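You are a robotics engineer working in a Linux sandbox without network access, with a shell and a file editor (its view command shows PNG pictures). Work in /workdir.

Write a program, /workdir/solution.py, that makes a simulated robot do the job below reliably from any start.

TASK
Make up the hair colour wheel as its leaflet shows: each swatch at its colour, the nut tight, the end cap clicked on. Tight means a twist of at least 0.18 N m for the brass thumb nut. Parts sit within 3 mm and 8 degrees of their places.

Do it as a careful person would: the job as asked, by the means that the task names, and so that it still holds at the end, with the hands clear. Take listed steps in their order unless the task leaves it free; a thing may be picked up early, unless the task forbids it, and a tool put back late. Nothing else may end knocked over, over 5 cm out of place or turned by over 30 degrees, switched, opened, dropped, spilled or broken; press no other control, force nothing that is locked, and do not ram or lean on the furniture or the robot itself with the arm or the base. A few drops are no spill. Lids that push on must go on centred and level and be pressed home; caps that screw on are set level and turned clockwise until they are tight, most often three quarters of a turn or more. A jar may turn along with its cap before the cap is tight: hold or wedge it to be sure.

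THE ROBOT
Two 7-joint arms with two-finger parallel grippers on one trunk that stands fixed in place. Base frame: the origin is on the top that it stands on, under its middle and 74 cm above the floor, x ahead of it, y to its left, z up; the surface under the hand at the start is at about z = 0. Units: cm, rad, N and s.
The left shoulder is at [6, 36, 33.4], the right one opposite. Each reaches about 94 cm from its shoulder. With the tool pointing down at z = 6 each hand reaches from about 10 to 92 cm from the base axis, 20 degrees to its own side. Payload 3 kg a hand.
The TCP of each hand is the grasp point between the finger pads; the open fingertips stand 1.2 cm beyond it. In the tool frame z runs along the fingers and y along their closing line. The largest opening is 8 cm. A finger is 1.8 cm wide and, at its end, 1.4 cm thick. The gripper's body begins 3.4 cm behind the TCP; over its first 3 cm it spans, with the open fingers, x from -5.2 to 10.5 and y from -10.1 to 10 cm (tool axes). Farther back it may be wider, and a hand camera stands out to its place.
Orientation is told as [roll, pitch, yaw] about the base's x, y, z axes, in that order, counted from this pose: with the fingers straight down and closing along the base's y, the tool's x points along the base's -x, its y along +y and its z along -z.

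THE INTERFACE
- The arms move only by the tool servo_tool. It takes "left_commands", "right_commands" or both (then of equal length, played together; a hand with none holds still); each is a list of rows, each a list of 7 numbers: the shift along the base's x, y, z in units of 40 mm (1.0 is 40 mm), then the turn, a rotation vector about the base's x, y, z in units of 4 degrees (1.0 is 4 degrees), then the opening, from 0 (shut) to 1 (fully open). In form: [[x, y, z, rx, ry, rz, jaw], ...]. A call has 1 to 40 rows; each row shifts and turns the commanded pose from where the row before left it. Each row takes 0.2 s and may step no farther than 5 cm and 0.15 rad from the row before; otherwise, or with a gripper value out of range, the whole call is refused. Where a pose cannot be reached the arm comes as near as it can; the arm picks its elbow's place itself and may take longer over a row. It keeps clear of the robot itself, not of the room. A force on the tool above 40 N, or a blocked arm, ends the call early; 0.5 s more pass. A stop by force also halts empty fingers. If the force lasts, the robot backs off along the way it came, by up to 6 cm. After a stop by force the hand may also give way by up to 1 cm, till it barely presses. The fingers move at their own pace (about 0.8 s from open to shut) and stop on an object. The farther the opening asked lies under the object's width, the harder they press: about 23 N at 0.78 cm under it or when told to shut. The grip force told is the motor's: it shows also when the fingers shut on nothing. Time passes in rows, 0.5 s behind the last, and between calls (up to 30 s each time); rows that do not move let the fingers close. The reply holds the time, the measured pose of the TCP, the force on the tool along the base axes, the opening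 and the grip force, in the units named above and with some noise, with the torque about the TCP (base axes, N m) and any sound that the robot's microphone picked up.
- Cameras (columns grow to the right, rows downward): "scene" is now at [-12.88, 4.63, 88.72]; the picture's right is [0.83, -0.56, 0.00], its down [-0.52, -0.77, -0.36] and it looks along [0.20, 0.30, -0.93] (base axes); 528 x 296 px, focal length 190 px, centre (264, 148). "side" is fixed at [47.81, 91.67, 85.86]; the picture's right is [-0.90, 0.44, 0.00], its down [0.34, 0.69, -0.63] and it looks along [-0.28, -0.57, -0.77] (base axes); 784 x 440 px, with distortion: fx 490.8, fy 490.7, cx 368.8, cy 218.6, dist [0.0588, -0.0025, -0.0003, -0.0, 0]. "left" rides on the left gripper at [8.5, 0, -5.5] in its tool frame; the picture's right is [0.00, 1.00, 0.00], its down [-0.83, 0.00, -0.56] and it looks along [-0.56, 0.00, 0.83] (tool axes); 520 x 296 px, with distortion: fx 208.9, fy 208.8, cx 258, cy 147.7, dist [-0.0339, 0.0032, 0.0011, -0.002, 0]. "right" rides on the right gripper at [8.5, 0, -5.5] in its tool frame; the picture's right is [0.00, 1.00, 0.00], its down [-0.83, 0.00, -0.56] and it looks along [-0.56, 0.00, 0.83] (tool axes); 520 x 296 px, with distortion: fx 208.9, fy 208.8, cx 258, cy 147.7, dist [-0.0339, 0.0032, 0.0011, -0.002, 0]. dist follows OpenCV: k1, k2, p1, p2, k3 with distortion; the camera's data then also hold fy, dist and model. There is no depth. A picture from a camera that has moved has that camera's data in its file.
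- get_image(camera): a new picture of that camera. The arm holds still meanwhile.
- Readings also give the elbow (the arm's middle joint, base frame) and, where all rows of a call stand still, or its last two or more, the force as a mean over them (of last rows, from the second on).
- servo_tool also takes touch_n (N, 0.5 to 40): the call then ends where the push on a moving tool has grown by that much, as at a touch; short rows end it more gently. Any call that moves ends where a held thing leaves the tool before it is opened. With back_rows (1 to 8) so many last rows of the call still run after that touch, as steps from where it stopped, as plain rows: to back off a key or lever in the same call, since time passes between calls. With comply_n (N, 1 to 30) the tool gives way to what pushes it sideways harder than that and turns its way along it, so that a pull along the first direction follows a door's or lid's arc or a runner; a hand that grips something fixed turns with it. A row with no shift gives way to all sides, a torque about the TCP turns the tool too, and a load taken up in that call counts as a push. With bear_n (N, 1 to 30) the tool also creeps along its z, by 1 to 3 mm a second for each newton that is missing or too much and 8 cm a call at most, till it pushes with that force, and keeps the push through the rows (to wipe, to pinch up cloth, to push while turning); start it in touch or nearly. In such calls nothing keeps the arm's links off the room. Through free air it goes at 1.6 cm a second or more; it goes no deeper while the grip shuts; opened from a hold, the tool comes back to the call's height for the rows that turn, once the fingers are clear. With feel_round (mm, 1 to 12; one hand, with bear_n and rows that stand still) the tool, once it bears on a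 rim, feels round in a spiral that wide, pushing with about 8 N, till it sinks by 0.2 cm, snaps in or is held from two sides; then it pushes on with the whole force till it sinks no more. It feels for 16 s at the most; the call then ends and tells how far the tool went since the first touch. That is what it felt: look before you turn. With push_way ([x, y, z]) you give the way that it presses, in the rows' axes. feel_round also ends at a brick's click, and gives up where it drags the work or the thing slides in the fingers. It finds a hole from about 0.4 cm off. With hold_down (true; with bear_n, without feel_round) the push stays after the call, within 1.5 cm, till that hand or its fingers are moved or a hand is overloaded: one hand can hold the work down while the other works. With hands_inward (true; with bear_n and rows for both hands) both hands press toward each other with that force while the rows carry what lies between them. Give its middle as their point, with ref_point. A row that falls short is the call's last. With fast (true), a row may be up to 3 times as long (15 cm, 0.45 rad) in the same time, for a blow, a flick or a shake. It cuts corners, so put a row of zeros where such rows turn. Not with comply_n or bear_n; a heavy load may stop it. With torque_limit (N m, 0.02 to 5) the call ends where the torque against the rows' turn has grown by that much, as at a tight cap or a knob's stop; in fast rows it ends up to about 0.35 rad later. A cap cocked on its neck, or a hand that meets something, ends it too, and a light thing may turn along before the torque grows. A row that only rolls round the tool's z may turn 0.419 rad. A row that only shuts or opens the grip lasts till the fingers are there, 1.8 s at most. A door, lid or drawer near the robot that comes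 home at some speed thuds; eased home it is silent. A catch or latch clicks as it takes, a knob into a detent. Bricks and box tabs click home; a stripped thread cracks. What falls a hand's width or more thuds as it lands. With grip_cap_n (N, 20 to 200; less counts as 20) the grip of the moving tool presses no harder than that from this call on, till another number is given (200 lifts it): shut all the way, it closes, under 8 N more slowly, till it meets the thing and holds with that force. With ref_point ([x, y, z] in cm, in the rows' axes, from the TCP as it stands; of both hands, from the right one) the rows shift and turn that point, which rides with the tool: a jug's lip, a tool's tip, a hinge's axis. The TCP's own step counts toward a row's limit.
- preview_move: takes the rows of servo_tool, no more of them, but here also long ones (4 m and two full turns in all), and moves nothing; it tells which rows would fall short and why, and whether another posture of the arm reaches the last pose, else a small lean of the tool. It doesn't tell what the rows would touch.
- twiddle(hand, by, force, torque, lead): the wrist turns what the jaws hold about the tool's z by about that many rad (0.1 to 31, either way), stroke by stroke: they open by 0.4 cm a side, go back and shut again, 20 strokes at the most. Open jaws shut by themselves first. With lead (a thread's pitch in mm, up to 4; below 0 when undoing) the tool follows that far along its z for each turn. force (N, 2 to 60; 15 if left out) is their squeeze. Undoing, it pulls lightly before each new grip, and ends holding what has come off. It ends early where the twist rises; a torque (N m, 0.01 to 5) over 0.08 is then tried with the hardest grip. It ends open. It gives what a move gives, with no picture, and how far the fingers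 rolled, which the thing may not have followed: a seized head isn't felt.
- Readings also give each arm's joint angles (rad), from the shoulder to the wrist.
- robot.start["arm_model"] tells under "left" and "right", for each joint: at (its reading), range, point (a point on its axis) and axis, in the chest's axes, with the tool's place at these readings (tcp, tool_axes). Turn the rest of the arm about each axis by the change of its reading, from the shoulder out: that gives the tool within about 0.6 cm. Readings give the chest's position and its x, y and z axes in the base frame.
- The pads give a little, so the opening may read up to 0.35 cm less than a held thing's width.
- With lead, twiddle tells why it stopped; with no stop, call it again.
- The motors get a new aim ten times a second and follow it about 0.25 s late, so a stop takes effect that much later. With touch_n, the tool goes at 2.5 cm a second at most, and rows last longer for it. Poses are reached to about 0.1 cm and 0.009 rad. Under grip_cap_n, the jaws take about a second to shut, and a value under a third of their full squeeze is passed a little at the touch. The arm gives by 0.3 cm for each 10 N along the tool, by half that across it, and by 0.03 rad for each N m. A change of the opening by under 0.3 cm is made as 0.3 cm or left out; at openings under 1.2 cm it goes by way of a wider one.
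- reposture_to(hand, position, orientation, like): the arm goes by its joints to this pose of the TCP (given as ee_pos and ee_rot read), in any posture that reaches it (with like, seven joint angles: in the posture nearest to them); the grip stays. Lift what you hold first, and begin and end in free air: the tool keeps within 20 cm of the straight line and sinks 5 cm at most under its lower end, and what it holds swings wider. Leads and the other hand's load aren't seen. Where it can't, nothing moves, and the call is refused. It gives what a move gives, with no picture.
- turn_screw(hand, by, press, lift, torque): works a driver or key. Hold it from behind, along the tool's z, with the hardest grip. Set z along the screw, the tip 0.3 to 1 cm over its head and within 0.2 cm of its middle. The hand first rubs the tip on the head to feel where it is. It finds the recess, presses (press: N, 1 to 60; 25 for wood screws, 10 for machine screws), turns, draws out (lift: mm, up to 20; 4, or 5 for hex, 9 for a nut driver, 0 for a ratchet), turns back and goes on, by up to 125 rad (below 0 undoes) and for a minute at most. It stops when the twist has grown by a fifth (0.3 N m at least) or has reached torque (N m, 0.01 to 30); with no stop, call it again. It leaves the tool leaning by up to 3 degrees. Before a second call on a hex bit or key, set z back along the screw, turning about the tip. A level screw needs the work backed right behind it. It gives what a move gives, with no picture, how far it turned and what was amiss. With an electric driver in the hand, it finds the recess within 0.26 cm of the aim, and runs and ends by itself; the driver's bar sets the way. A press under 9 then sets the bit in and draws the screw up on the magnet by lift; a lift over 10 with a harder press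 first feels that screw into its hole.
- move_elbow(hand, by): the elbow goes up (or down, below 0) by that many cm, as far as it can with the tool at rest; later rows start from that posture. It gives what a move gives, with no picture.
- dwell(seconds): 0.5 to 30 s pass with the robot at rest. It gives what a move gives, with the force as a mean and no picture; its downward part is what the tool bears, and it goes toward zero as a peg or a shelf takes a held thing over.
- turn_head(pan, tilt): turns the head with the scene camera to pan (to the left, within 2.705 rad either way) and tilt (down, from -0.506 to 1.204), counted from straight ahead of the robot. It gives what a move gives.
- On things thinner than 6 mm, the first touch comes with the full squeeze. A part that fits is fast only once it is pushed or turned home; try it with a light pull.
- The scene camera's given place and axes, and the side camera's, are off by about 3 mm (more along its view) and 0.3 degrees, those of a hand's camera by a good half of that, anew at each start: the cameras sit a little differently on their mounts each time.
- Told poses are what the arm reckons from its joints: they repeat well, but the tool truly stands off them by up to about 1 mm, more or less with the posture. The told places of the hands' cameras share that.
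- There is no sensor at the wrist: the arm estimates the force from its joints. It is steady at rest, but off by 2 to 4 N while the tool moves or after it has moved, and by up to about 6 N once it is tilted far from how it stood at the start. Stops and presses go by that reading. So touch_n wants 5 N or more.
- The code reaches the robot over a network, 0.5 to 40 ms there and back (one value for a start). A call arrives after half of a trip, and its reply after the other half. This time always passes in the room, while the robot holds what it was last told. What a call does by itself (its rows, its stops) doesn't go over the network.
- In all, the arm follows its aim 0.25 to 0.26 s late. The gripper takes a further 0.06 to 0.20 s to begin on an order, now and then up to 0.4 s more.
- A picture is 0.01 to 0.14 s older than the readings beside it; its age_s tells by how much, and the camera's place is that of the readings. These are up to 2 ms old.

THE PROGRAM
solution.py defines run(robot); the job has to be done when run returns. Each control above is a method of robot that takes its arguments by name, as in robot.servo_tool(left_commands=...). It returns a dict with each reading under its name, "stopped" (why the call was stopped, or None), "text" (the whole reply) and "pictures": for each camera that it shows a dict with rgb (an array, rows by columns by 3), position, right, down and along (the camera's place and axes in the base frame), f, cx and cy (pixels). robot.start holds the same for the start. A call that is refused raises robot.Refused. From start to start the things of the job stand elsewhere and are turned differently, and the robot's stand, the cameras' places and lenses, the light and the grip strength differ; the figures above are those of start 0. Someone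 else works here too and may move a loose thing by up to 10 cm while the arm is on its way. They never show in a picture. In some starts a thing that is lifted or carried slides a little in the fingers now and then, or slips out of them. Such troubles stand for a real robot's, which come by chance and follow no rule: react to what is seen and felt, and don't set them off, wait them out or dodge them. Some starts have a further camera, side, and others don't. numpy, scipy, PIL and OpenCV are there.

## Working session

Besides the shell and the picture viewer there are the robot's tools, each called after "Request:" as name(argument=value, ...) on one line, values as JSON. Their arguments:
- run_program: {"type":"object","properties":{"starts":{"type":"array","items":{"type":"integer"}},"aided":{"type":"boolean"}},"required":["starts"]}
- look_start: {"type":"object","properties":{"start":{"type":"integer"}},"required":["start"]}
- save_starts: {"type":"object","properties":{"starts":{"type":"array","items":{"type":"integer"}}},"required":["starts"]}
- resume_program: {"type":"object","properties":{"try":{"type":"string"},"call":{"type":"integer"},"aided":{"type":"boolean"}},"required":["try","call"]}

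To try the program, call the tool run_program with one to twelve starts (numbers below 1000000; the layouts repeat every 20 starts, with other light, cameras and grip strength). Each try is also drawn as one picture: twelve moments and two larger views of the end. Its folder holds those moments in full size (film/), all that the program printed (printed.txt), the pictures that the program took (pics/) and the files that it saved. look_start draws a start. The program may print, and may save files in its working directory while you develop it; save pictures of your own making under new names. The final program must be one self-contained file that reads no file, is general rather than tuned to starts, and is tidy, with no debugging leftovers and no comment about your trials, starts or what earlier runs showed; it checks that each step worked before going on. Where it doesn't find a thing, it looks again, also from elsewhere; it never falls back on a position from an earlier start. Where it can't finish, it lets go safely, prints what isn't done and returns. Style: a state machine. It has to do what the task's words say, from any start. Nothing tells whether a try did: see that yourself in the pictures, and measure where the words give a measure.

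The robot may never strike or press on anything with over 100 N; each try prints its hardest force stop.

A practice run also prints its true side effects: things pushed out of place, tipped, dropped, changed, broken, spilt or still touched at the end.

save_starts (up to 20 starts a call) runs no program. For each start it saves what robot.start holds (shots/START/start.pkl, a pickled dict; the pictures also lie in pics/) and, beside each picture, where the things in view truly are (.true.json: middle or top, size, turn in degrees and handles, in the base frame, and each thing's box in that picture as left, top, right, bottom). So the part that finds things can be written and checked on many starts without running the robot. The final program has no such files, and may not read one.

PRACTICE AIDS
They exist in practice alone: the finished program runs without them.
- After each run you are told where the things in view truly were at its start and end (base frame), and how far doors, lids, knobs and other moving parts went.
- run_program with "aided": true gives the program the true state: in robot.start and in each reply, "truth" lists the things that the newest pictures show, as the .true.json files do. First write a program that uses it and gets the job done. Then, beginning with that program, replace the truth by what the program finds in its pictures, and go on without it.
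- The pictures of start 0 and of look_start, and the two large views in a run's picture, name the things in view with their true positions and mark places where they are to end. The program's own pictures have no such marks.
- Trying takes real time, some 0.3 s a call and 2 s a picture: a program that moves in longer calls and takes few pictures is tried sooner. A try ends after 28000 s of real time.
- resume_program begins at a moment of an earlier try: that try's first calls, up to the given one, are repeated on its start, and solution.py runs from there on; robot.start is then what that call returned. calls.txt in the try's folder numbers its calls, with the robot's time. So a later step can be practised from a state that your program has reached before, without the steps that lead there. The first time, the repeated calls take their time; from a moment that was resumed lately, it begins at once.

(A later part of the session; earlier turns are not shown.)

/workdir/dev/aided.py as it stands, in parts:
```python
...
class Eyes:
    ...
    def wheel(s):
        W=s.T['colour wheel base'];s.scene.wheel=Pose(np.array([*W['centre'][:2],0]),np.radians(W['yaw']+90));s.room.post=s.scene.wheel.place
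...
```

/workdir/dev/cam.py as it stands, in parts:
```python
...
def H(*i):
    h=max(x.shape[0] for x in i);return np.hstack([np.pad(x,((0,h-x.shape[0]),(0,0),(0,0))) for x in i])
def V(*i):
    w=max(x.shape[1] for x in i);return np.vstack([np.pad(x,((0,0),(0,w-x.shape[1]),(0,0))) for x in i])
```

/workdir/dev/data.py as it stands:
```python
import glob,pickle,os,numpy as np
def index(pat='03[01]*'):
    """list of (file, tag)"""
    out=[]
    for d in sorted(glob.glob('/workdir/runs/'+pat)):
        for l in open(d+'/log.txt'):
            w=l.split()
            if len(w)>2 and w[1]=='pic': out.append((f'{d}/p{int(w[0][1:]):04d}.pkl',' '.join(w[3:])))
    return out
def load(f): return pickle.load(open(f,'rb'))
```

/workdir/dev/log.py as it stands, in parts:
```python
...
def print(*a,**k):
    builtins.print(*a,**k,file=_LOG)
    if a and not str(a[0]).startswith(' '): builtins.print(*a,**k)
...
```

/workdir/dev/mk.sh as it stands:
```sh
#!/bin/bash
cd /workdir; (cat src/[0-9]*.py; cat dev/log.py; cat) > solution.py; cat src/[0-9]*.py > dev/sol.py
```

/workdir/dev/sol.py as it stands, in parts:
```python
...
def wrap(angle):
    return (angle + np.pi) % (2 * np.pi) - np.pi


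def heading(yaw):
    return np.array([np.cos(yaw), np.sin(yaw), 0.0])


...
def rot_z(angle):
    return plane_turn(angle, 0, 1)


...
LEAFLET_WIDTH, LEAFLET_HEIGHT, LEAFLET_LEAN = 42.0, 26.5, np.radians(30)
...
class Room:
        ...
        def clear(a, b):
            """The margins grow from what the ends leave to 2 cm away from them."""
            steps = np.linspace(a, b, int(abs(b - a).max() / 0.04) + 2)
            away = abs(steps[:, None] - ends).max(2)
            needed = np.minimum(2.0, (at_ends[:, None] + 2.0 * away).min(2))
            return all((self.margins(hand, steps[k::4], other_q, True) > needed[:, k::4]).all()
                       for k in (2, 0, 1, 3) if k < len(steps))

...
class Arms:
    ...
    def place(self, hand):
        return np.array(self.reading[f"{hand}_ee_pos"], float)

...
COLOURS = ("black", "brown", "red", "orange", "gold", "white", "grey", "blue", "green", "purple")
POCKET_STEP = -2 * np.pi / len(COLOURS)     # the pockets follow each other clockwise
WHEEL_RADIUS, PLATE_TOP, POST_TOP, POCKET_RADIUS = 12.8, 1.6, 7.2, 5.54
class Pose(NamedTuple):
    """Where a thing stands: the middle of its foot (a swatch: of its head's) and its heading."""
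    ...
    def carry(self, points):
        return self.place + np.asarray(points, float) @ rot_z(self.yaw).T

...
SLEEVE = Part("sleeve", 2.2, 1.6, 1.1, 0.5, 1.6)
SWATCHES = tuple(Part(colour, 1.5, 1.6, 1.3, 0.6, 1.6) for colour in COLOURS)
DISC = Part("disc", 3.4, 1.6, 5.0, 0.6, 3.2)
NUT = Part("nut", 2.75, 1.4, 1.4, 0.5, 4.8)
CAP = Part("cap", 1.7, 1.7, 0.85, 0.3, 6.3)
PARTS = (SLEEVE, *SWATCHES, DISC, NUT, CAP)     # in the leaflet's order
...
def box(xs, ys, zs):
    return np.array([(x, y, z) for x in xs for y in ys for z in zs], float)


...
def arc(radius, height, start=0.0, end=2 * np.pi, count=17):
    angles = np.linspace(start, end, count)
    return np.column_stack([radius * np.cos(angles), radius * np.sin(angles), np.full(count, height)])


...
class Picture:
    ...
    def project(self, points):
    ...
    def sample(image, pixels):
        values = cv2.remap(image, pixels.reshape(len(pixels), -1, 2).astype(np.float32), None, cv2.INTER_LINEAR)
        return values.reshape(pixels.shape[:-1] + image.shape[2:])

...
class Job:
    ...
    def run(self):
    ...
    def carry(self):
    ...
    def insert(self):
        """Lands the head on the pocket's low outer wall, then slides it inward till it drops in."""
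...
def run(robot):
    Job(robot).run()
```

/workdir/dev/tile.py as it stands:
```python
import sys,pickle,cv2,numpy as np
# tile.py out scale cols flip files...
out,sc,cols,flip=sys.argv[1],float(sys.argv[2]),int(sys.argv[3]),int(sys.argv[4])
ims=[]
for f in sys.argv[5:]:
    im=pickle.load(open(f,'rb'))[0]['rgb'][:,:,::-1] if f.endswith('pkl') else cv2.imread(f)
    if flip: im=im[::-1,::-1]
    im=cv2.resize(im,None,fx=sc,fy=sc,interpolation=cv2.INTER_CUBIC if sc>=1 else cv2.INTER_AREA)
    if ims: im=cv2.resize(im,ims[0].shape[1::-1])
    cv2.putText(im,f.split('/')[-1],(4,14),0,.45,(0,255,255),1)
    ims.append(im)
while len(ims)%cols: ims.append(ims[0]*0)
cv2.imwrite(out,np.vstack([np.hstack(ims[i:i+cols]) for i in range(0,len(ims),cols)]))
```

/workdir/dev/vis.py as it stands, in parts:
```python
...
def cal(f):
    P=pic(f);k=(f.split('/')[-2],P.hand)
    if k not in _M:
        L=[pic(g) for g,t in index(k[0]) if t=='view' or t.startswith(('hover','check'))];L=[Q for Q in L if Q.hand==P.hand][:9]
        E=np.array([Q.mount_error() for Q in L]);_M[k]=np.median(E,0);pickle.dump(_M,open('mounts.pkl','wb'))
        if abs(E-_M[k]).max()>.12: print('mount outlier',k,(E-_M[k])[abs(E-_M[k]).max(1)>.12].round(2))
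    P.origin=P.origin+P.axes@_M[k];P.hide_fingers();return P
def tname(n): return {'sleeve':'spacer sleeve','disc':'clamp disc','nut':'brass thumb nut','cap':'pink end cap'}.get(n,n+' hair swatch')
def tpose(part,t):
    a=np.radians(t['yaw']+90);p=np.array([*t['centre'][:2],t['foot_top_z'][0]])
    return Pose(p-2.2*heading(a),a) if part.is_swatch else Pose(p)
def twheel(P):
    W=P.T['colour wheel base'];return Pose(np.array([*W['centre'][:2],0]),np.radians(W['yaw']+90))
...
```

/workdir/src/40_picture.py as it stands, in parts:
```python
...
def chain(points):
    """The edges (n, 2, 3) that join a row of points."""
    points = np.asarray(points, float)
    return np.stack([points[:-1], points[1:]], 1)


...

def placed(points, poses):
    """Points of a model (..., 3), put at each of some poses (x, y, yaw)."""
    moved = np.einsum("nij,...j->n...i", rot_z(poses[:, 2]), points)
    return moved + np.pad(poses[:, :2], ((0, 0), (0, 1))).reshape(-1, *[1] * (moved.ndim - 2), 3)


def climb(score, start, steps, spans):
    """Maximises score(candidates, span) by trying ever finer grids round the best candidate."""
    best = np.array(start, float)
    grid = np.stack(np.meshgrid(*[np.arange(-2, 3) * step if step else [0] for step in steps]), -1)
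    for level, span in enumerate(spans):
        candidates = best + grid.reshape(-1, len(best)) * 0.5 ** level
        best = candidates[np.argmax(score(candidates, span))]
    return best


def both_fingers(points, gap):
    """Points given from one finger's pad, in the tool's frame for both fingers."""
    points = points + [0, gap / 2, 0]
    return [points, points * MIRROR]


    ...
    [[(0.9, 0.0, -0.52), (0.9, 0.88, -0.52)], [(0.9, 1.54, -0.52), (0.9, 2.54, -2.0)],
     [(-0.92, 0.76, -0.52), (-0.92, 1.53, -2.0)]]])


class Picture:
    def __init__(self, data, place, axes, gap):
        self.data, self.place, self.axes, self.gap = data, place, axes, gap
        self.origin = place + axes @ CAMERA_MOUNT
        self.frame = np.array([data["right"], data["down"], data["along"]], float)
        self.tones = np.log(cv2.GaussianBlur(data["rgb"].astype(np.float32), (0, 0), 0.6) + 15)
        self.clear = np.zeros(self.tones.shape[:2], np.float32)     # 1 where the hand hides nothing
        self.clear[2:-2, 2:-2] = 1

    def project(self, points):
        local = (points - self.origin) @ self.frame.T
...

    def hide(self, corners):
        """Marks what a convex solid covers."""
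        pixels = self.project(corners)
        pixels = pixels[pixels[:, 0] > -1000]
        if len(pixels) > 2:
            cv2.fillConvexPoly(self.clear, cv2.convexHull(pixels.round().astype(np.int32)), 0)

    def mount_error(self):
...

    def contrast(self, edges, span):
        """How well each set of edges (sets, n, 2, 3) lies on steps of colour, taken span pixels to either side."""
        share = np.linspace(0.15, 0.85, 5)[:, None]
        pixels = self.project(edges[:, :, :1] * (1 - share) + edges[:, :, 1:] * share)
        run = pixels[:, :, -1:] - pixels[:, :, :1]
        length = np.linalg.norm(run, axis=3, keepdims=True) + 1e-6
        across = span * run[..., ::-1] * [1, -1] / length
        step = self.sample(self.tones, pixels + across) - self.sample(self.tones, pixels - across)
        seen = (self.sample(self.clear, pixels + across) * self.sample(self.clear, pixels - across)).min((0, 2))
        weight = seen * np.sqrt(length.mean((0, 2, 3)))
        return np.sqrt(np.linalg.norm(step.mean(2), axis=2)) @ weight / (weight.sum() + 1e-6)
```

View /workdir/dev/a.png

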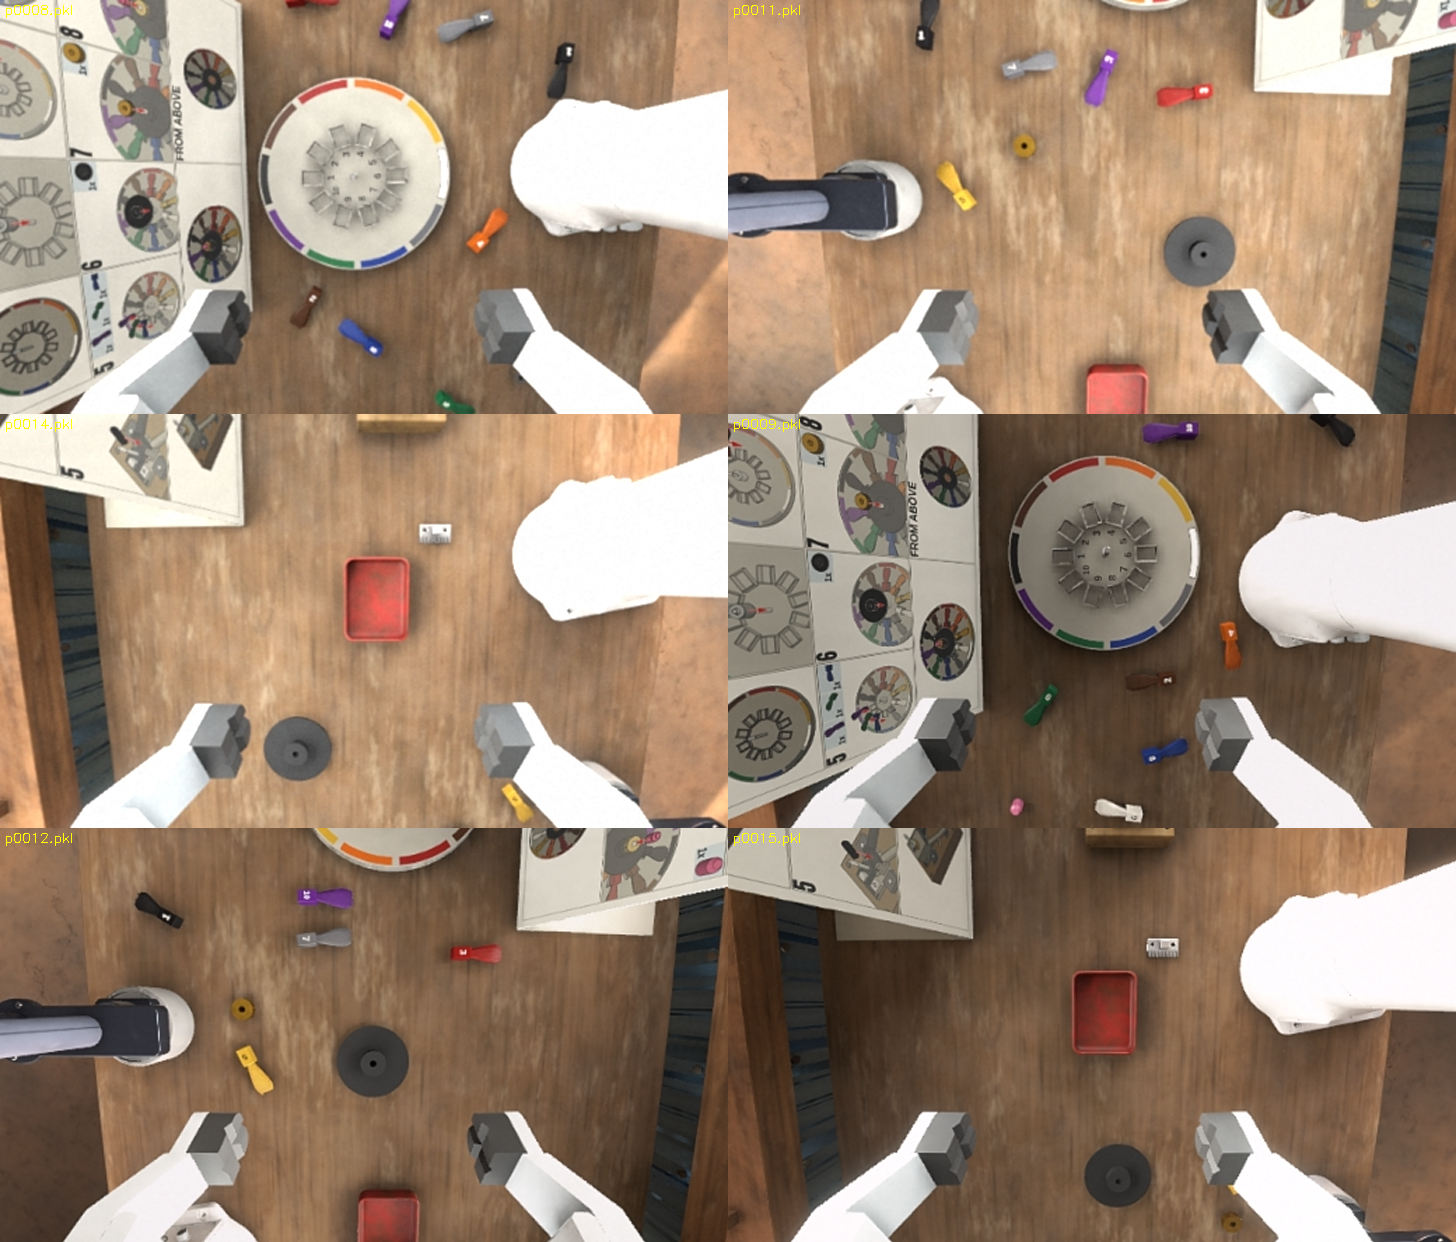

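```bash
cd /workdir; cat > src/45_parts.py <<'E'


# --------------------------------------------------------------------------------------
# Finding the parts in a picture
# --------------------------------------------------------------------------------------

def drum(*rings):
    return np.vstack([arc(radius, height)[:-1] for radius, height in rings])


def tuft(*sections):
    """A stretch of hair through some sections (x, half width, bottom, top)."""
    return np.vstack([box((x,), (-half, half), (bottom, top)) for x, half, bottom, top in sections])


# Each shape as the corners of some convex solids.
SWATCH_SOLIDS = (box((-1.2, 1.2), (-0.72, 0.72), (0, 1.6)),
                 tuft((1.2, 0.47, 0.5, 1.2), (4.4, 1.15, 0.15, 0.6), (5.55, 0.85, 0.0, 0.25)))
SOLIDS = {SLEEVE: (drum((1.1, 0), (1.1, 1.6)),),
          DISC: (drum((5.0, 0), (5.0, 0.4)), drum((1.7, 0.4), (1.7, 1.6))),
          NUT: (drum((1.4, 0), (1.4, 1.4)),),
          CAP: (drum((0.85, 0), (0.85, 1.35), (0.5, 1.7)),)} | {part: SWATCH_SOLIDS for part in SWATCHES}
E
echo | dev/mk.sh; cd dev; cat > col2.py <<'E'
from vis import *
I=index();R=[]
TOP={SLEEVE:arc(.75,1.6),NUT:arc(.9,1.4),CAP:np.vstack([arc(.3,1.7),arc(.6,1.5)]),DISC:np.vstack([arc(3.5,.4),arc(4.3,.4)])}
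SW=np.array([(x,y*w,z) for x,w,z in((1.8,.3,1.1),(2.5,.4,.95),(3.2,.5,.8),(3.9,.6,.65),(4.6,.6,.5)) for y in(-1,0,1)])
for f,t in I:
    if not(t=='view' or t.startswith('hover')): continue
    P=cal(f)
    for part in PARTS:
        T=P.T.get(tname(part.name))
        if not T or T['foot_top_z'][0]>.3 or T['tilt']>10: continue
        if t!='view' and t!='hover '+part.name: continue
        p=tpose(part,T);u=P.project(p.carry(TOP.get(part,SW))[None]);ring=P.project(p.carry(arc(6.5 if part==DISC else 5 if part.is_swatch else 3.5,0,count=40)+[2.2*part.is_swatch,0,0])[None])
        if P.sample(P.clear,u).min()<1: continue
        ok=P.sample(P.clear,ring)[0]==1
        if ok.sum()<10: continue
        c=np.median(P.sample(P.tones,u)[0],0);b=np.median(P.sample(P.tones,ring)[0][ok],0)
        R.append((f,t,part.name,c,b,np.linalg.norm(P.origin-p.place)))
pickle.dump(R,open('col2.pkl','wb'))
E
time python3 col2.py; cat > col3.py <<'E'
from vis import *
R=pickle.load(open('col2.pkl','rb'))
LAB=np.array([[1/3,1/3,1/3],[1,-1,0],[0,1,-1]])
B=np.array([r[4] for r in R])@LAB.T;print('table',np.percentile(B,[2,16,50,84,98],axis=0).T)
im=np.full((900,1500,3),200,np.uint8)
for p in PARTS:
    L=[r for r in R if r[2]==p.name];D=np.array([r[3]-r[4] for r in L])@LAB.T
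    print(p.name,len(L),np.median(D,0),1.48*np.median(abs(D-np.median(D,0)),0))
    for r,d in zip(L,D):
        col=tuple(int(x) for x in (np.exp(r[3])-15)[::-1])
        for o,(a,b) in ((0,(d[1],d[2])),(750,(d[1],d[0]))):
            c=(int(o+400+a*230),int(450-b*280))
            cv2.circle(im,c,4,col,-1) if p.is_swatch else cv2.drawMarker(im,c,col,cv2.MARKER_TILTED_CROSS,8,2)
cv2.imwrite('a.png',im)
E
python3 col3.py
```

```text
table [[4.194 4.45  4.676 4.88  5.099]
 [0.102 0.137 0.17  0.206 0.235]
 [0.15  0.171 0.211 0.245 0.268]]
sleeve 31 [ 0.341 -0.166 -0.211] [0.34  0.029 0.027]
black 32 [-0.553 -0.174 -0.229] [0.201 0.019 0.021]
brown 35 [-0.263  0.104 -0.023] [0.143 0.035 0.035]
red 31 [-0.137  0.676 -0.179] [0.106 0.132 0.032]
orange 35 [0.052 0.437 0.434] [0.171 0.017 0.056]
gold 31 [0.168 0.016 0.573] [0.118 0.031 0.055]
white 39 [ 0.856 -0.176 -0.176] [0.067 0.011 0.018]
grey 40 [ 0.14  -0.186 -0.25 ] [0.05  0.013 0.01 ]
blue 36 [-0.053 -0.405 -0.771] [0.113 0.05  0.055]
green 31 [-0.18  -0.763  0.1  ] [0.179 0.064 0.025]
purple 41 [-0.117  0.272 -0.92 ] [0.111 0.079 0.08 ]
disc 26 [-0.408 -0.198 -0.228] [0.046 0.011 0.013]
nut 33 [-0.213  0.053  0.611] [0.221 0.021 0.076]
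cap 29 [ 0.562  0.282 -0.407] [0.096 0.044 0.034]
real	0m1.099s
user	0m1.170s
sys	0m0.101s
```

View /workdir/dev/a.png

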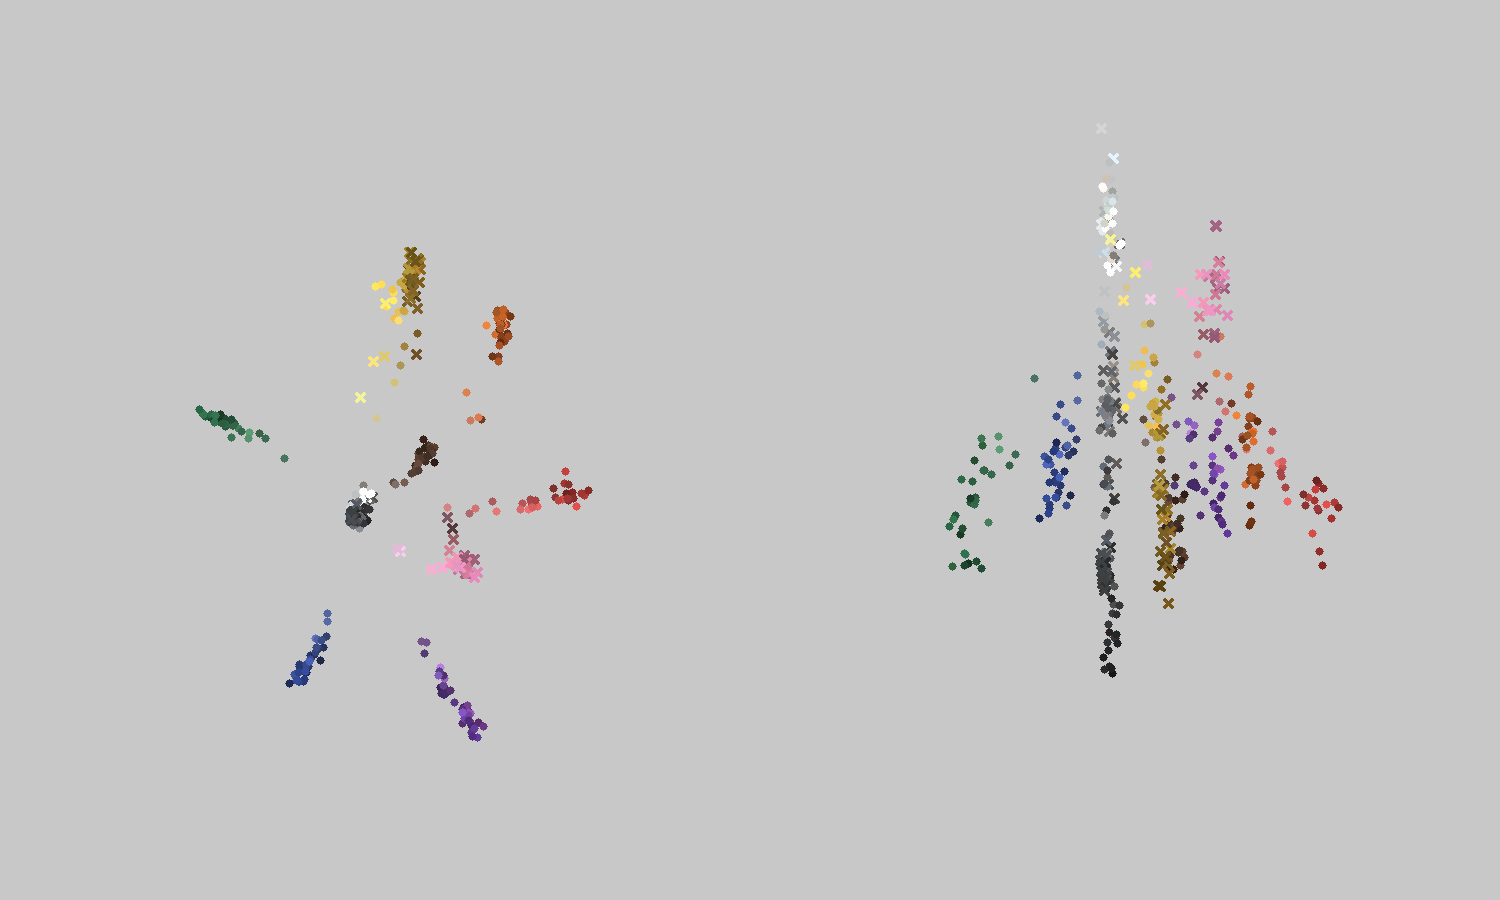

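```bash
cd /workdir/dev; cat > fg.py <<'E'
from vis import *
from cam import H,V
LAB=np.array([[1/3,1/3,1/3],[1,-1,0],[0,1,-1]],np.float32)
def flat(P,img,centre,half,step,z=0):
    a=np.arange(-half,half+step/2,step);g=np.stack(np.broadcast_arrays(centre[0]+a[:,None],centre[1]+a[None],z+0*a),-1)
    return P.sample(img,P.project(g)),g
def odd(P):
    lab=P.tones@LAB.T
    look=P.origin-P.frame[2]*P.origin[2]/P.frame[2][2]
    c,g=flat(P,lab,look,50,1.0);ok=flat(P,P.clear,look,50,1.0)[0]==1
    wood=ok&(abs(c[...,1]-.17)<.12)&(abs(c[...,2]-.21)<.12)
    m=np.median(c[wood],0)
    wood=ok&(abs(c[...,1:]-m[1:]).max(-1)<.06)
    w=cv2.GaussianBlur(wood.astype(np.float32),(0,0),4)[...,None]
    b=(cv2.GaussianBlur(c*wood[...,None],(0,0),4)+1e-3*m)/(w+1e-3)
    c,g=flat(P,lab,look,50,.2);b=cv2.resize(b,c.shape[:2]);ok=flat(P,P.clear,look,50,.2)[0]
    return c-b,ok,flat(P,P.data['rgb'],look,50,.2)[0],g
if __name__=='__main__':
    O=[]
    for f in ['031_start1/p0008','030_start4/p0009']+[x.split('runs/')[1][:-4] for x,t in index() if t=='hover brown'][:2]:
        P=cal('/workdir/runs/'+f+'.pkl');d,ok,rgb,g=odd(P)
        s=slice(50,450) if P.r['tag']=='view' else slice(170,330)
        m=np.linalg.norm(d/[.35,.05,.06],axis=2)
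        ims=[rgb[...,::-1],np.clip(128+d[...,1]*700,0,255),np.clip(128+d[...,2]*700,0,255),np.clip(m-1,0,1)*255*ok+128*(1-ok)]
        O.append(H(*[cv2.resize((i if i.ndim==3 else np.dstack([i]*3)).astype(np.uint8)[s,s],(380,380)) for i in ims]))
    cv2.imwrite('a.png',V(*O))
E
python3 fg.py
```

```text
(no output)
```

View /workdir/dev/a.png

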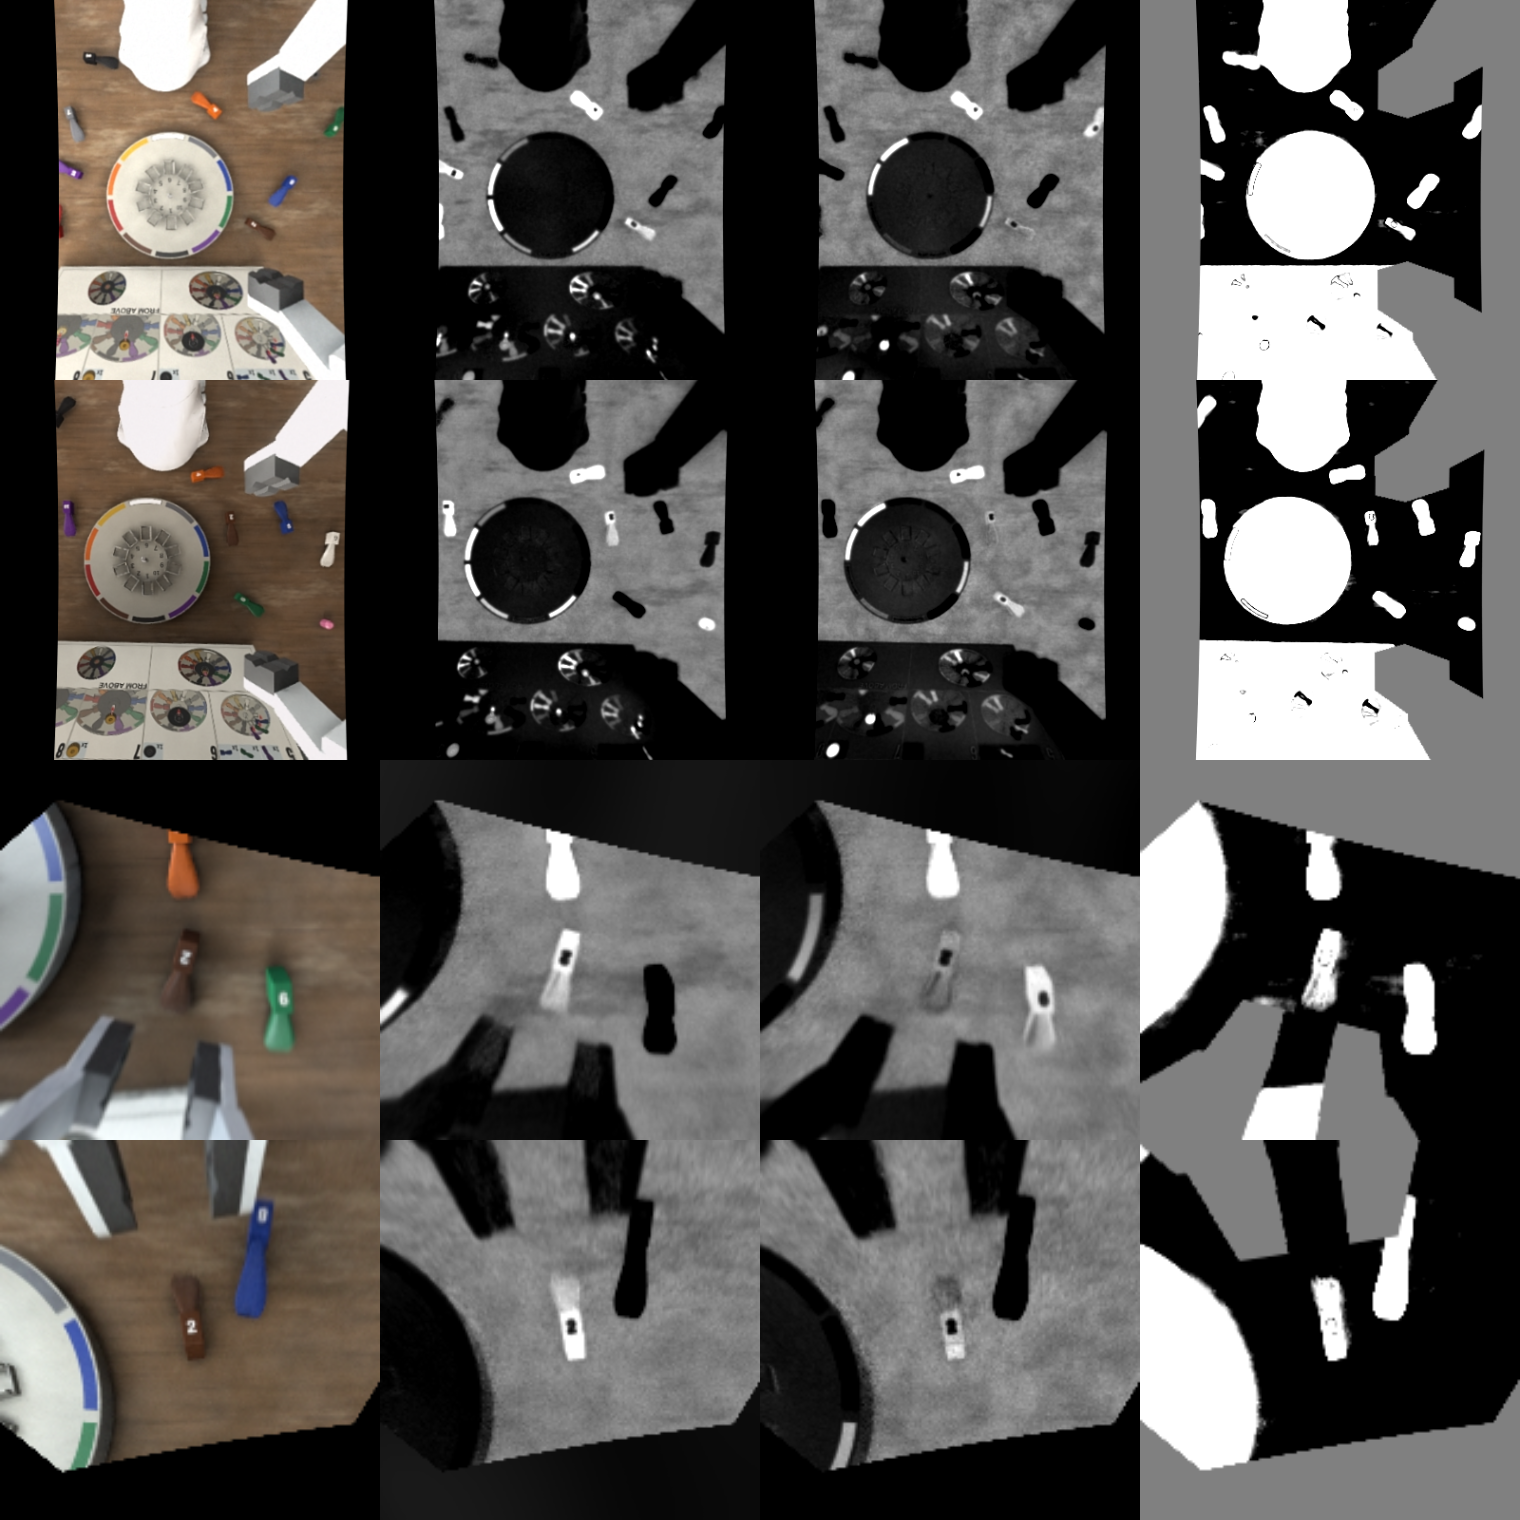

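```bash
cd /workdir; python3 - <<'E'
import re
s=open('src/40_picture.py').read()
s=s.replace('''     [(-0.92, 0.76, -0.52), (-0.92, 1.53, -2.0)]]])

''','''     [(-0.92, 0.76, -0.52), (-0.92, 1.53, -2.0)]]])
# Colours are told as tones: the logarithms of brightness, red over green and green over blue.
TONE_AXES = np.array([[1 / 3, 1 / 3, 1 / 3], [1, -1, 0], [0, 1, -1]], np.float32)
WOOD = np.array([0.17, 0.21])
TABLE_SPOTS = box(np.arange(-5, 55), np.arange(-90, 100), (0,))
CELL = 0.2      # cm, of a picture that is laid flat

''')
s=s.replace('''astype(np.float32), (0, 0), 0.6) + 15)
''','''astype(np.float32), (0, 0), 0.6) + 15) @ TONE_AXES.T
''')
s=s.replace('''        self.clear[2:-2, 2:-2] = 1
''','''        self.clear[2:-2, 2:-2] = 1
        self.hues = self.tones - self.table_tones()
''')
s=s.replace('''    def hide(self, corners):
        """Marks what a convex solid covers."""
        pixels = self.project(corners)
        pixels = pixels[pixels[:, 0] > -1000]
        if len(pixels) > 2:
            cv2.fillConvexPoly(self.clear, cv2.convexHull(pixels.round().astype(np.int32)), 0)
''','''    def table_tones(self):
        """What the bare table would look like at each pixel."""
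        spots = self.sample(self.tones, self.project(TABLE_SPOTS))
        spots = spots[(abs(spots[:, 1:] - WOOD) < 0.12).all(1)]
        usual = np.median(spots, 0) if len(spots) else np.append(self.tones[..., 0].mean(), WOOD)
        bare = (abs(self.tones[..., 1:] - usual[1:]) < 0.06).all(2)
        return smooth(self.tones, bare, usual)

    def cover(self, corners):
        """The pixels that a convex solid covers."""
        pixels = self.project(corners)
        pixels = pixels[pixels[:, 0] > -1000].round().astype(np.int32)
        mask = np.zeros(self.clear.shape, np.uint8)
        return (cv2.fillConvexPoly(mask, cv2.convexHull(pixels), 1) if len(pixels) > 2 else mask) > 0

    def hide(self, corners):
        self.clear[self.cover(corners)] = 0
''')
s=s.replace('''    def contrast(self''','''    def flat(self, image, middle, reach, cell=CELL):
        """An image laid on the level plane through a place, as far as reach along x (rows) and y."""
        xs, ys = (cell * np.arange(-count, count + 1) for count in (np.ones(2) * reach / cell).round())
        grid = middle + np.stack(np.broadcast_arrays(xs[:, None], ys, 0), -1)
        return self.sample(image, self.project(grid)), grid

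    def contrast(self''')
s=s.replace('''def both_fingers''','''def smooth(tones, mask, usual):
    """The mean of the masked pixels round each pixel; far from them, the usual tones."""
    weights = mask.astype(np.float32)[..., None]
    sums = cv2.resize(np.dstack([tones * weights, weights]), None, fx=1 / 8, fy=1 / 8, interpolation=cv2.INTER_AREA)
    sums = cv2.resize(cv2.GaussianBlur(sums, (0, 0), 3.5), mask.shape[::-1])
    return ((sums[..., :3] + 1e-3 * usual) / (sums[..., 3:] + 1e-3)).astype(np.float32)


def both_fingers''')
s=s.replace("np.linalg.norm(step.mean(2), axis=2)","np.linalg.norm(step.mean(2) * EDGE_WEIGHTS, axis=2)")
s=s.replace("CELL = 0.2 ","EDGE_WEIGHTS = np.array([1.7, 0.8, 0.8])\nCELL = 0.2 ")
open('src/40_picture.py','w').write(s)
E
echo | dev/mk.sh; cd dev; cat > band.py <<'E'
from vis import *
I=index();R={k:[] for k in range(12)}
for f,t in I[::2]:
    P=cal(f)
    if 'colour wheel base' not in P.T or t.startswith('hover'): continue
    w=twheel(P)
    if t=='view' and np.linalg.norm((P.origin-w.place)[:2])>25: continue
    for k in range(11):
        a=k*POCKET_STEP;pts=arc(12.1,1.6,a-.2,a+.2,7) if k<10 else arc(10.5,1.6,.314,.314+9*.628,10)
        u=P.project(w.carry(pts));ok=P.sample(P.clear,u)[:]==1
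        if ok.sum()>5: R[k].append(np.median(P.sample(P.hues,u)[ok],0))
for k in range(11):
    D=np.array(R[k]);print((COLOURS+('plate',))[k],len(D),np.median(D,0),np.percentile(D,5,axis=0),np.percentile(D,95,axis=0))
E
python3 band.py; python3 - <<'E'
import sys;sys.path.insert(0,'/workdir/dev')
from data import index
import subprocess
I=index()
g=lambda t:[f for f,x in I if x==t]
subprocess.run(['python3','/workdir/dev/tile.py','/workdir/dev/a.png','1.4','2','1']+g('check white')[:2]+g('wheel white')[3:4]+g('check grey')[5:6]+g('inspect')[:1]+g('check sleeve')[2:3])
E
```

```text
black 96 [-0.223 -0.175 -0.196] [-0.55  -0.197 -0.22 ] [ 0.138 -0.151 -0.152]
brown 124 [ 0.038  0.026 -0.108] [-0.227 -0.044 -0.154] [ 0.233  0.149 -0.026]
red 118 [ 0.11   0.481 -0.196] [-0.16   0.18  -0.212] [ 0.358  0.8   -0.172]
orange 132 [0.159 0.373 0.264] [-0.019  0.147  0.028] [0.418 0.483 0.578]
gold 126 [0.323 0.012 0.605] [ 0.222 -0.046  0.333] [0.526 0.039 0.747]
white 119 [ 0.997 -0.17  -0.192] [ 0.727 -0.206 -0.236] [ 1.224 -0.133 -0.159]
grey 111 [ 0.184 -0.187 -0.242] [ 0.031 -0.199 -0.257] [ 0.517 -0.163 -0.214]
blue 107 [-0.033 -0.469 -0.859] [-0.192 -0.534 -0.923] [ 0.373 -0.329 -0.672]
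green 104 [-0.042 -0.886  0.149] [-0.224 -1.029  0.014] [ 0.355 -0.531  0.202]
purple 100 [ 0.154  0.301 -0.933] [ 0.002  0.087 -1.09 ] [ 0.415  0.411 -0.64 ]
plate 186 [ 0.694 -0.171 -0.153] [ 0.585 -0.183 -0.167] [ 0.797 -0.157 -0.136]
```

View /workdir/dev/a.png

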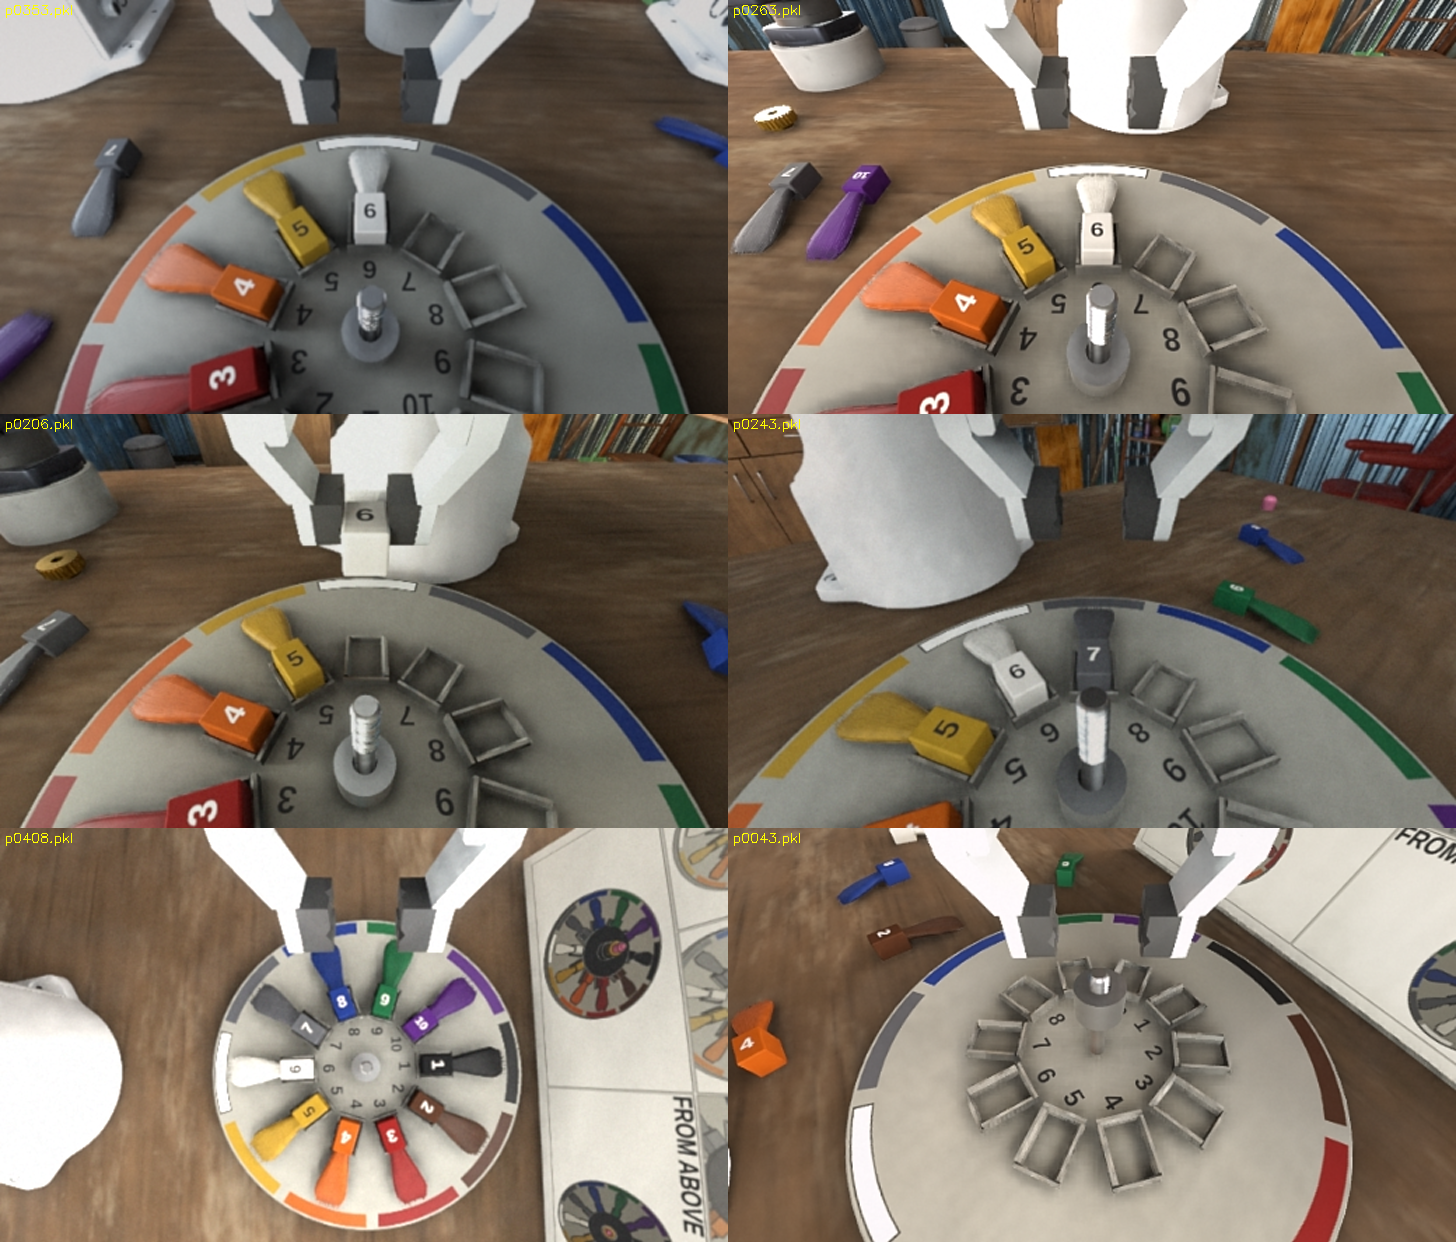

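```bash
cd /workdir; cat > src/45_parts.py <<'E'


# --------------------------------------------------------------------------------------
# Finding things in pictures
# --------------------------------------------------------------------------------------

# The tones of things, less those of the table beside them.
TINTS = {"black": (-0.8, -0.17, -0.23), "brown": (-0.4, 0.14, -0.02), "red": (-0.2, 0.75, -0.18),
         "orange": (0.0, 0.45, 0.48), "gold": (0.15, 0.02, 0.62), "white": (0.85, -0.17, -0.18),
         "grey": (0.05, -0.19, -0.25), "blue": (-0.15, -0.46, -0.83), "green": (-0.3, -0.85, 0.12),
         "purple": (-0.15, 0.32, -0.98), "sleeve": (0.2, -0.17, -0.21), "disc": (-0.45, -0.2, -0.23),
         "nut": (-0.3, 0.05, 0.65), "cap": (0.45, 0.3, -0.4), "plate": (0.65, -0.17, -0.16)}
GLARE = np.array([0.85, -0.17, -0.2])


def unlikeness(hues, name):
    """How far some hues are from a thing's tint, allowing for glare: over 3 they are of another colour."""
    glare = np.linspace(0, 0.9 if name in ("sleeve", "nut") else 0.6, 5)
    washed = TINTS[name] + glare[:, None] * (GLARE - TINTS[name])
    return (np.linalg.norm((hues[..., None, :] - washed) / (0.25, 0.07, 0.07), axis=-1) + 2 * glare).min(-1)


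def likeness(hues, name):
    return np.clip((3 - unlikeness(hues, name)) / 1.5, -1, 1)


def band(pocket):
    """The outline of the coloured band that marks a pocket on the wheel's rim."""
    inner, outer = (arc(radius, PLATE_TOP, pocket * POCKET_STEP - 0.275, pocket * POCKET_STEP + 0.275, 4)
                    for radius in (11.62, 12.58))
    return chain([*inner, *outer[::-1], inner[0]])


BAND_EDGES = np.vstack([band(pocket) for pocket in range(len(COLOURS))])
WHEEL_SPOTS = {colour: arc(12.1, 0, pocket * POCKET_STEP - 0.23, pocket * POCKET_STEP + 0.23, 5)
               for pocket, colour in enumerate(COLOURS)}
WHEEL_SPOTS["plate"] = np.vstack([arc(radius, 0, -POCKET_STEP / 2, -9.5 * POCKET_STEP, 10) for radius in (9, 12.1)])


def find_wheel(picture, near, reach):
    """Looks for the ring of coloured bands within reach of a place: (how well it fits, pose)."""
    cell, border = 0.4, 31
    middle = np.append(near[:2], PLATE_TOP)
    hues, grid = picture.flat(picture.hues, middle, np.add(reach, border * cell), cell)
    seen = picture.flat(picture.clear, middle, np.add(reach, border * cell), cell)[0] == 1
    votes = {name: np.zeros(seen.shape, np.float32) for name in WHEEL_SPOTS}
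    for name, vote in votes.items():
        vote[seen] = likeness(hues[seen], name)
    rows, columns = np.subtract(seen.shape, 2 * border)
    best = (-np.inf, None)
    for yaw in np.radians(np.arange(0, 360, 4)):
        tally = np.zeros((rows, columns), np.float32)
        for name, spots in WHEEL_SPOTS.items():
            for i, j, _ in (spots @ rot_z(yaw).T / cell).round().astype(int) + border:
                tally += votes[name][i:i + rows, j:j + columns]
        if tally.max() > best[0]:
            i, j = np.unravel_index(tally.argmax(), tally.shape)
            best = (tally.max(), (*grid[i + border, j + border, :2], yaw, 0))
    x, y, yaw, _ = climb(lambda poses, span: picture.contrast(placed(BAND_EDGES, poses), span),
                         best[1], (0.2, 0.2, 0.02, 0.16), (3, 2, 1.5, 1, 1))
    return best[0] / sum(map(len, WHEEL_SPOTS.values())), Pose(np.array([x, y, 0.0]), yaw)


def leaflet_spots(inset):
    """Spots along the leaflet's front and side edges, so far inside them."""
    half = LEAFLET_WIDTH / 2 - inset
    upward = np.array([np.sin(LEAFLET_LEAN), 0, np.cos(LEAFLET_LEAN)])
    front = [max(inset, 0) * upward + (min(inset, 0), y, 0) for y in np.linspace(-18, 18, 13)]
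    return np.array(front + [length * upward + (0, y, 0) for y in (-half, half) for length in range(2, 16, 2)])


def find_leaflet(pictures, wheel):
    """Fits the edges of the leaflet that stands behind the wheel: (how well it fits, pose)."""
    papers = [picture.clear * (likeness(picture.hues, "plate") > -0.5) for picture in pictures]

    def score(poses, span):
        total = 0
        for picture, paper in zip(pictures, papers):
            inside, outside = (picture.project(placed(leaflet_spots(inset), poses)) for inset in (span, -span))
            step = picture.sample(paper.astype(np.float32), inside) - picture.sample(paper.astype(np.float32), outside)
            total = total + step * picture.sample(picture.clear, inside) * picture.sample(picture.clear, outside)
        return np.clip(total, -1, 1).mean(1)

    poses = np.array([(*(wheel.place[:2] + (x, y)), yaw, 0) for x in np.arange(12, 32, 1.5)
                      for y in np.arange(-24, 25, 1.5) for yaw in np.radians(np.arange(-15, 16, 5))])
    best = climb(score, poses[np.argmax(score(poses, 1.2))], (0.6, 0.6, 0.03, 0), (0.8, 0.5, 0.3))
    return score(best[None], 0.8)[0], Pose(np.append(best[:2], 0), best[2])
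E
python3 - <<'E'
s=open('/workdir/src/40_picture.py').read()
a=s.index('def placed');b=s.index('def climb')
s=s[:a]+'''def placed(points, poses):
    """Points of a model (..., 3), put at each of some poses (x, y, yaw, z)."""
    moved = np.einsum("nij,...j->n...i", rot_z(poses[:, 2]), points)
    return moved + poses[:, [0, 1, 3]].reshape(-1, *[1] * (moved.ndim - 2), 3)


'''+s[b:]
open('/workdir/src/40_picture.py','w').write(s)
E
echo | dev/mk.sh; cd dev; cat > wh2.py <<'E'
from vis import *
import time
for d in sorted({f.split('/')[-2] for f,t in index()}):
    I=index(d);L=[cal(f) for f,t in I if t=='view'][:5];t0=time.time()
    W=twheel([P for P in L if 'colour wheel base' in P.T][0])
    R=[find_wheel(P,P.origin*[0,1,0]+[30,0,0],(22,30)) for P in L];t1=time.time()
    q,w=max(R,key=lambda r:r[0]);s,l=find_leaflet(L,w)
    T=[P.T['wheel leaflet'] for P in L if 'wheel leaflet' in P.T];T=T[0] if T else {'centre':[52,47.5],'yaw':-92.6};a=np.radians(T['yaw']+90)
    print(d,np.round([r[0] for r in R],2),(w.place-W.place)[:2].round(2),np.degrees(wrap(w.yaw-W.yaw)).round(1),round(s,2),(l.place-np.array([*T['centre'][:2],0])+9.65*heading(a))[:2].round(1),np.degrees(wrap(l.yaw-a)).round(1),(l.place-w.place)[:2].round(),round(t1-t0,1),round(time.time()-t1,1))
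E
python3 wh2.py
```

```text
030_start18 [-0.05  0.06  0.84  0.65  0.12] [-0.1   0.24] 0.2 0.61 [-0.1 -1.3] 0.0 [18.  1.] 1.7 0.3
030_start2 [0.24 1.   0.01 0.06 0.14] [0.05 0.02] 0.4 0.85 [ 0.  -0.2] -0.1 [18.  7.] 1.5 0.3
030_start4 [0.05 0.91 0.21 0.08 0.08] [-0.18 -0.12] -0.4 0.6 [-0.1 -2.7] 0.1 [17. -2.] 1.5 0.3
030_start6 [0.01 0.6  0.67 0.03 0.1 ] [-0.02 -0.05] 0.2 0.78 [-0.1  0.3] 0.0 [19. -1.] 1.5 0.3
031_start0 [0.07 0.93 0.34 0.06 0.09] [-0.1   0.11] -0.4 0.74 [-0.2  0.3] 0.0 [16.  9.] 1.5 0.3
031_start1 [0.1  0.85 0.08 0.09 0.12] [-0.05 -0.09] -0.1 0.59 [-0.   2.5] 0.0 [15.  1.] 1.5 0.3
031_start11 [0.14 0.95 0.07 0.09 0.14] [0.02 0.2 ] 0.1 0.58 [-0.  -2.3] 0.0 [17. -4.] 1.5 0.3
031_start12 [-0.05  0.84  0.48  0.04  0.1 ] [-0.11 -0.35] -0.1 1.0 [-0.1  0. ] -1.0 [18. -2.] 1.5 0.3
031_start3 [-0.06 -0.06  0.92  0.61  0.12] [-0.14  0.12] -0.2 0.96 [-0.2  0.3] -0.1 [ 17. -11.] 1.5 0.3
031_start5 [0.05 0.98 0.13 0.07 0.11] [0.05 0.03] -0.4 0.68 [-0.  -0.3] -0.7 [20.  7.] 1.5 0.3
031_start7 [-0.03  0.84  0.45 -0.    0.1 ] [ 0.   -0.25] -0.4 0.94 [ 0.  -0.1] 0.3 [17. -5.] 1.5 0.3
031_start9 [ 0.03 -0.05  0.89  0.92  0.12] [-0.05  0.08] -0.2 0.67 [-0.1  0.2] 0.1 [19.  9.] 1.5 0.3
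```

```bash
cd /workdir/dev; cat > lf.py <<'E'
from vis import *
from cam import H,V
O=[]
for d in ('030_start4','031_start11'):
    I=index(d);L=[cal(f) for f,t in I if t=='view'][:5]
    W=twheel([P for P in L if 'colour wheel base' in P.T][0]);s,l=find_leaflet(L,W);row=[]
    for P in L[:3]:
        im=P.data['rgb'][...,::-1].copy();im[(likeness(P.hues,'plate')>-.5)&(P.clear>0),1]//=2;im[P.clear==0]//=3
        for u in P.project(l.carry(leaflet_spots(0))).round().astype(int): cv2.circle(im,tuple(u),2,(0,255,0),-1)
        row.append(im)
    O.append(H(*row))
cv2.imwrite('a.png',V(*O))
E
python3 lf.py
```

```text
(no output)
```

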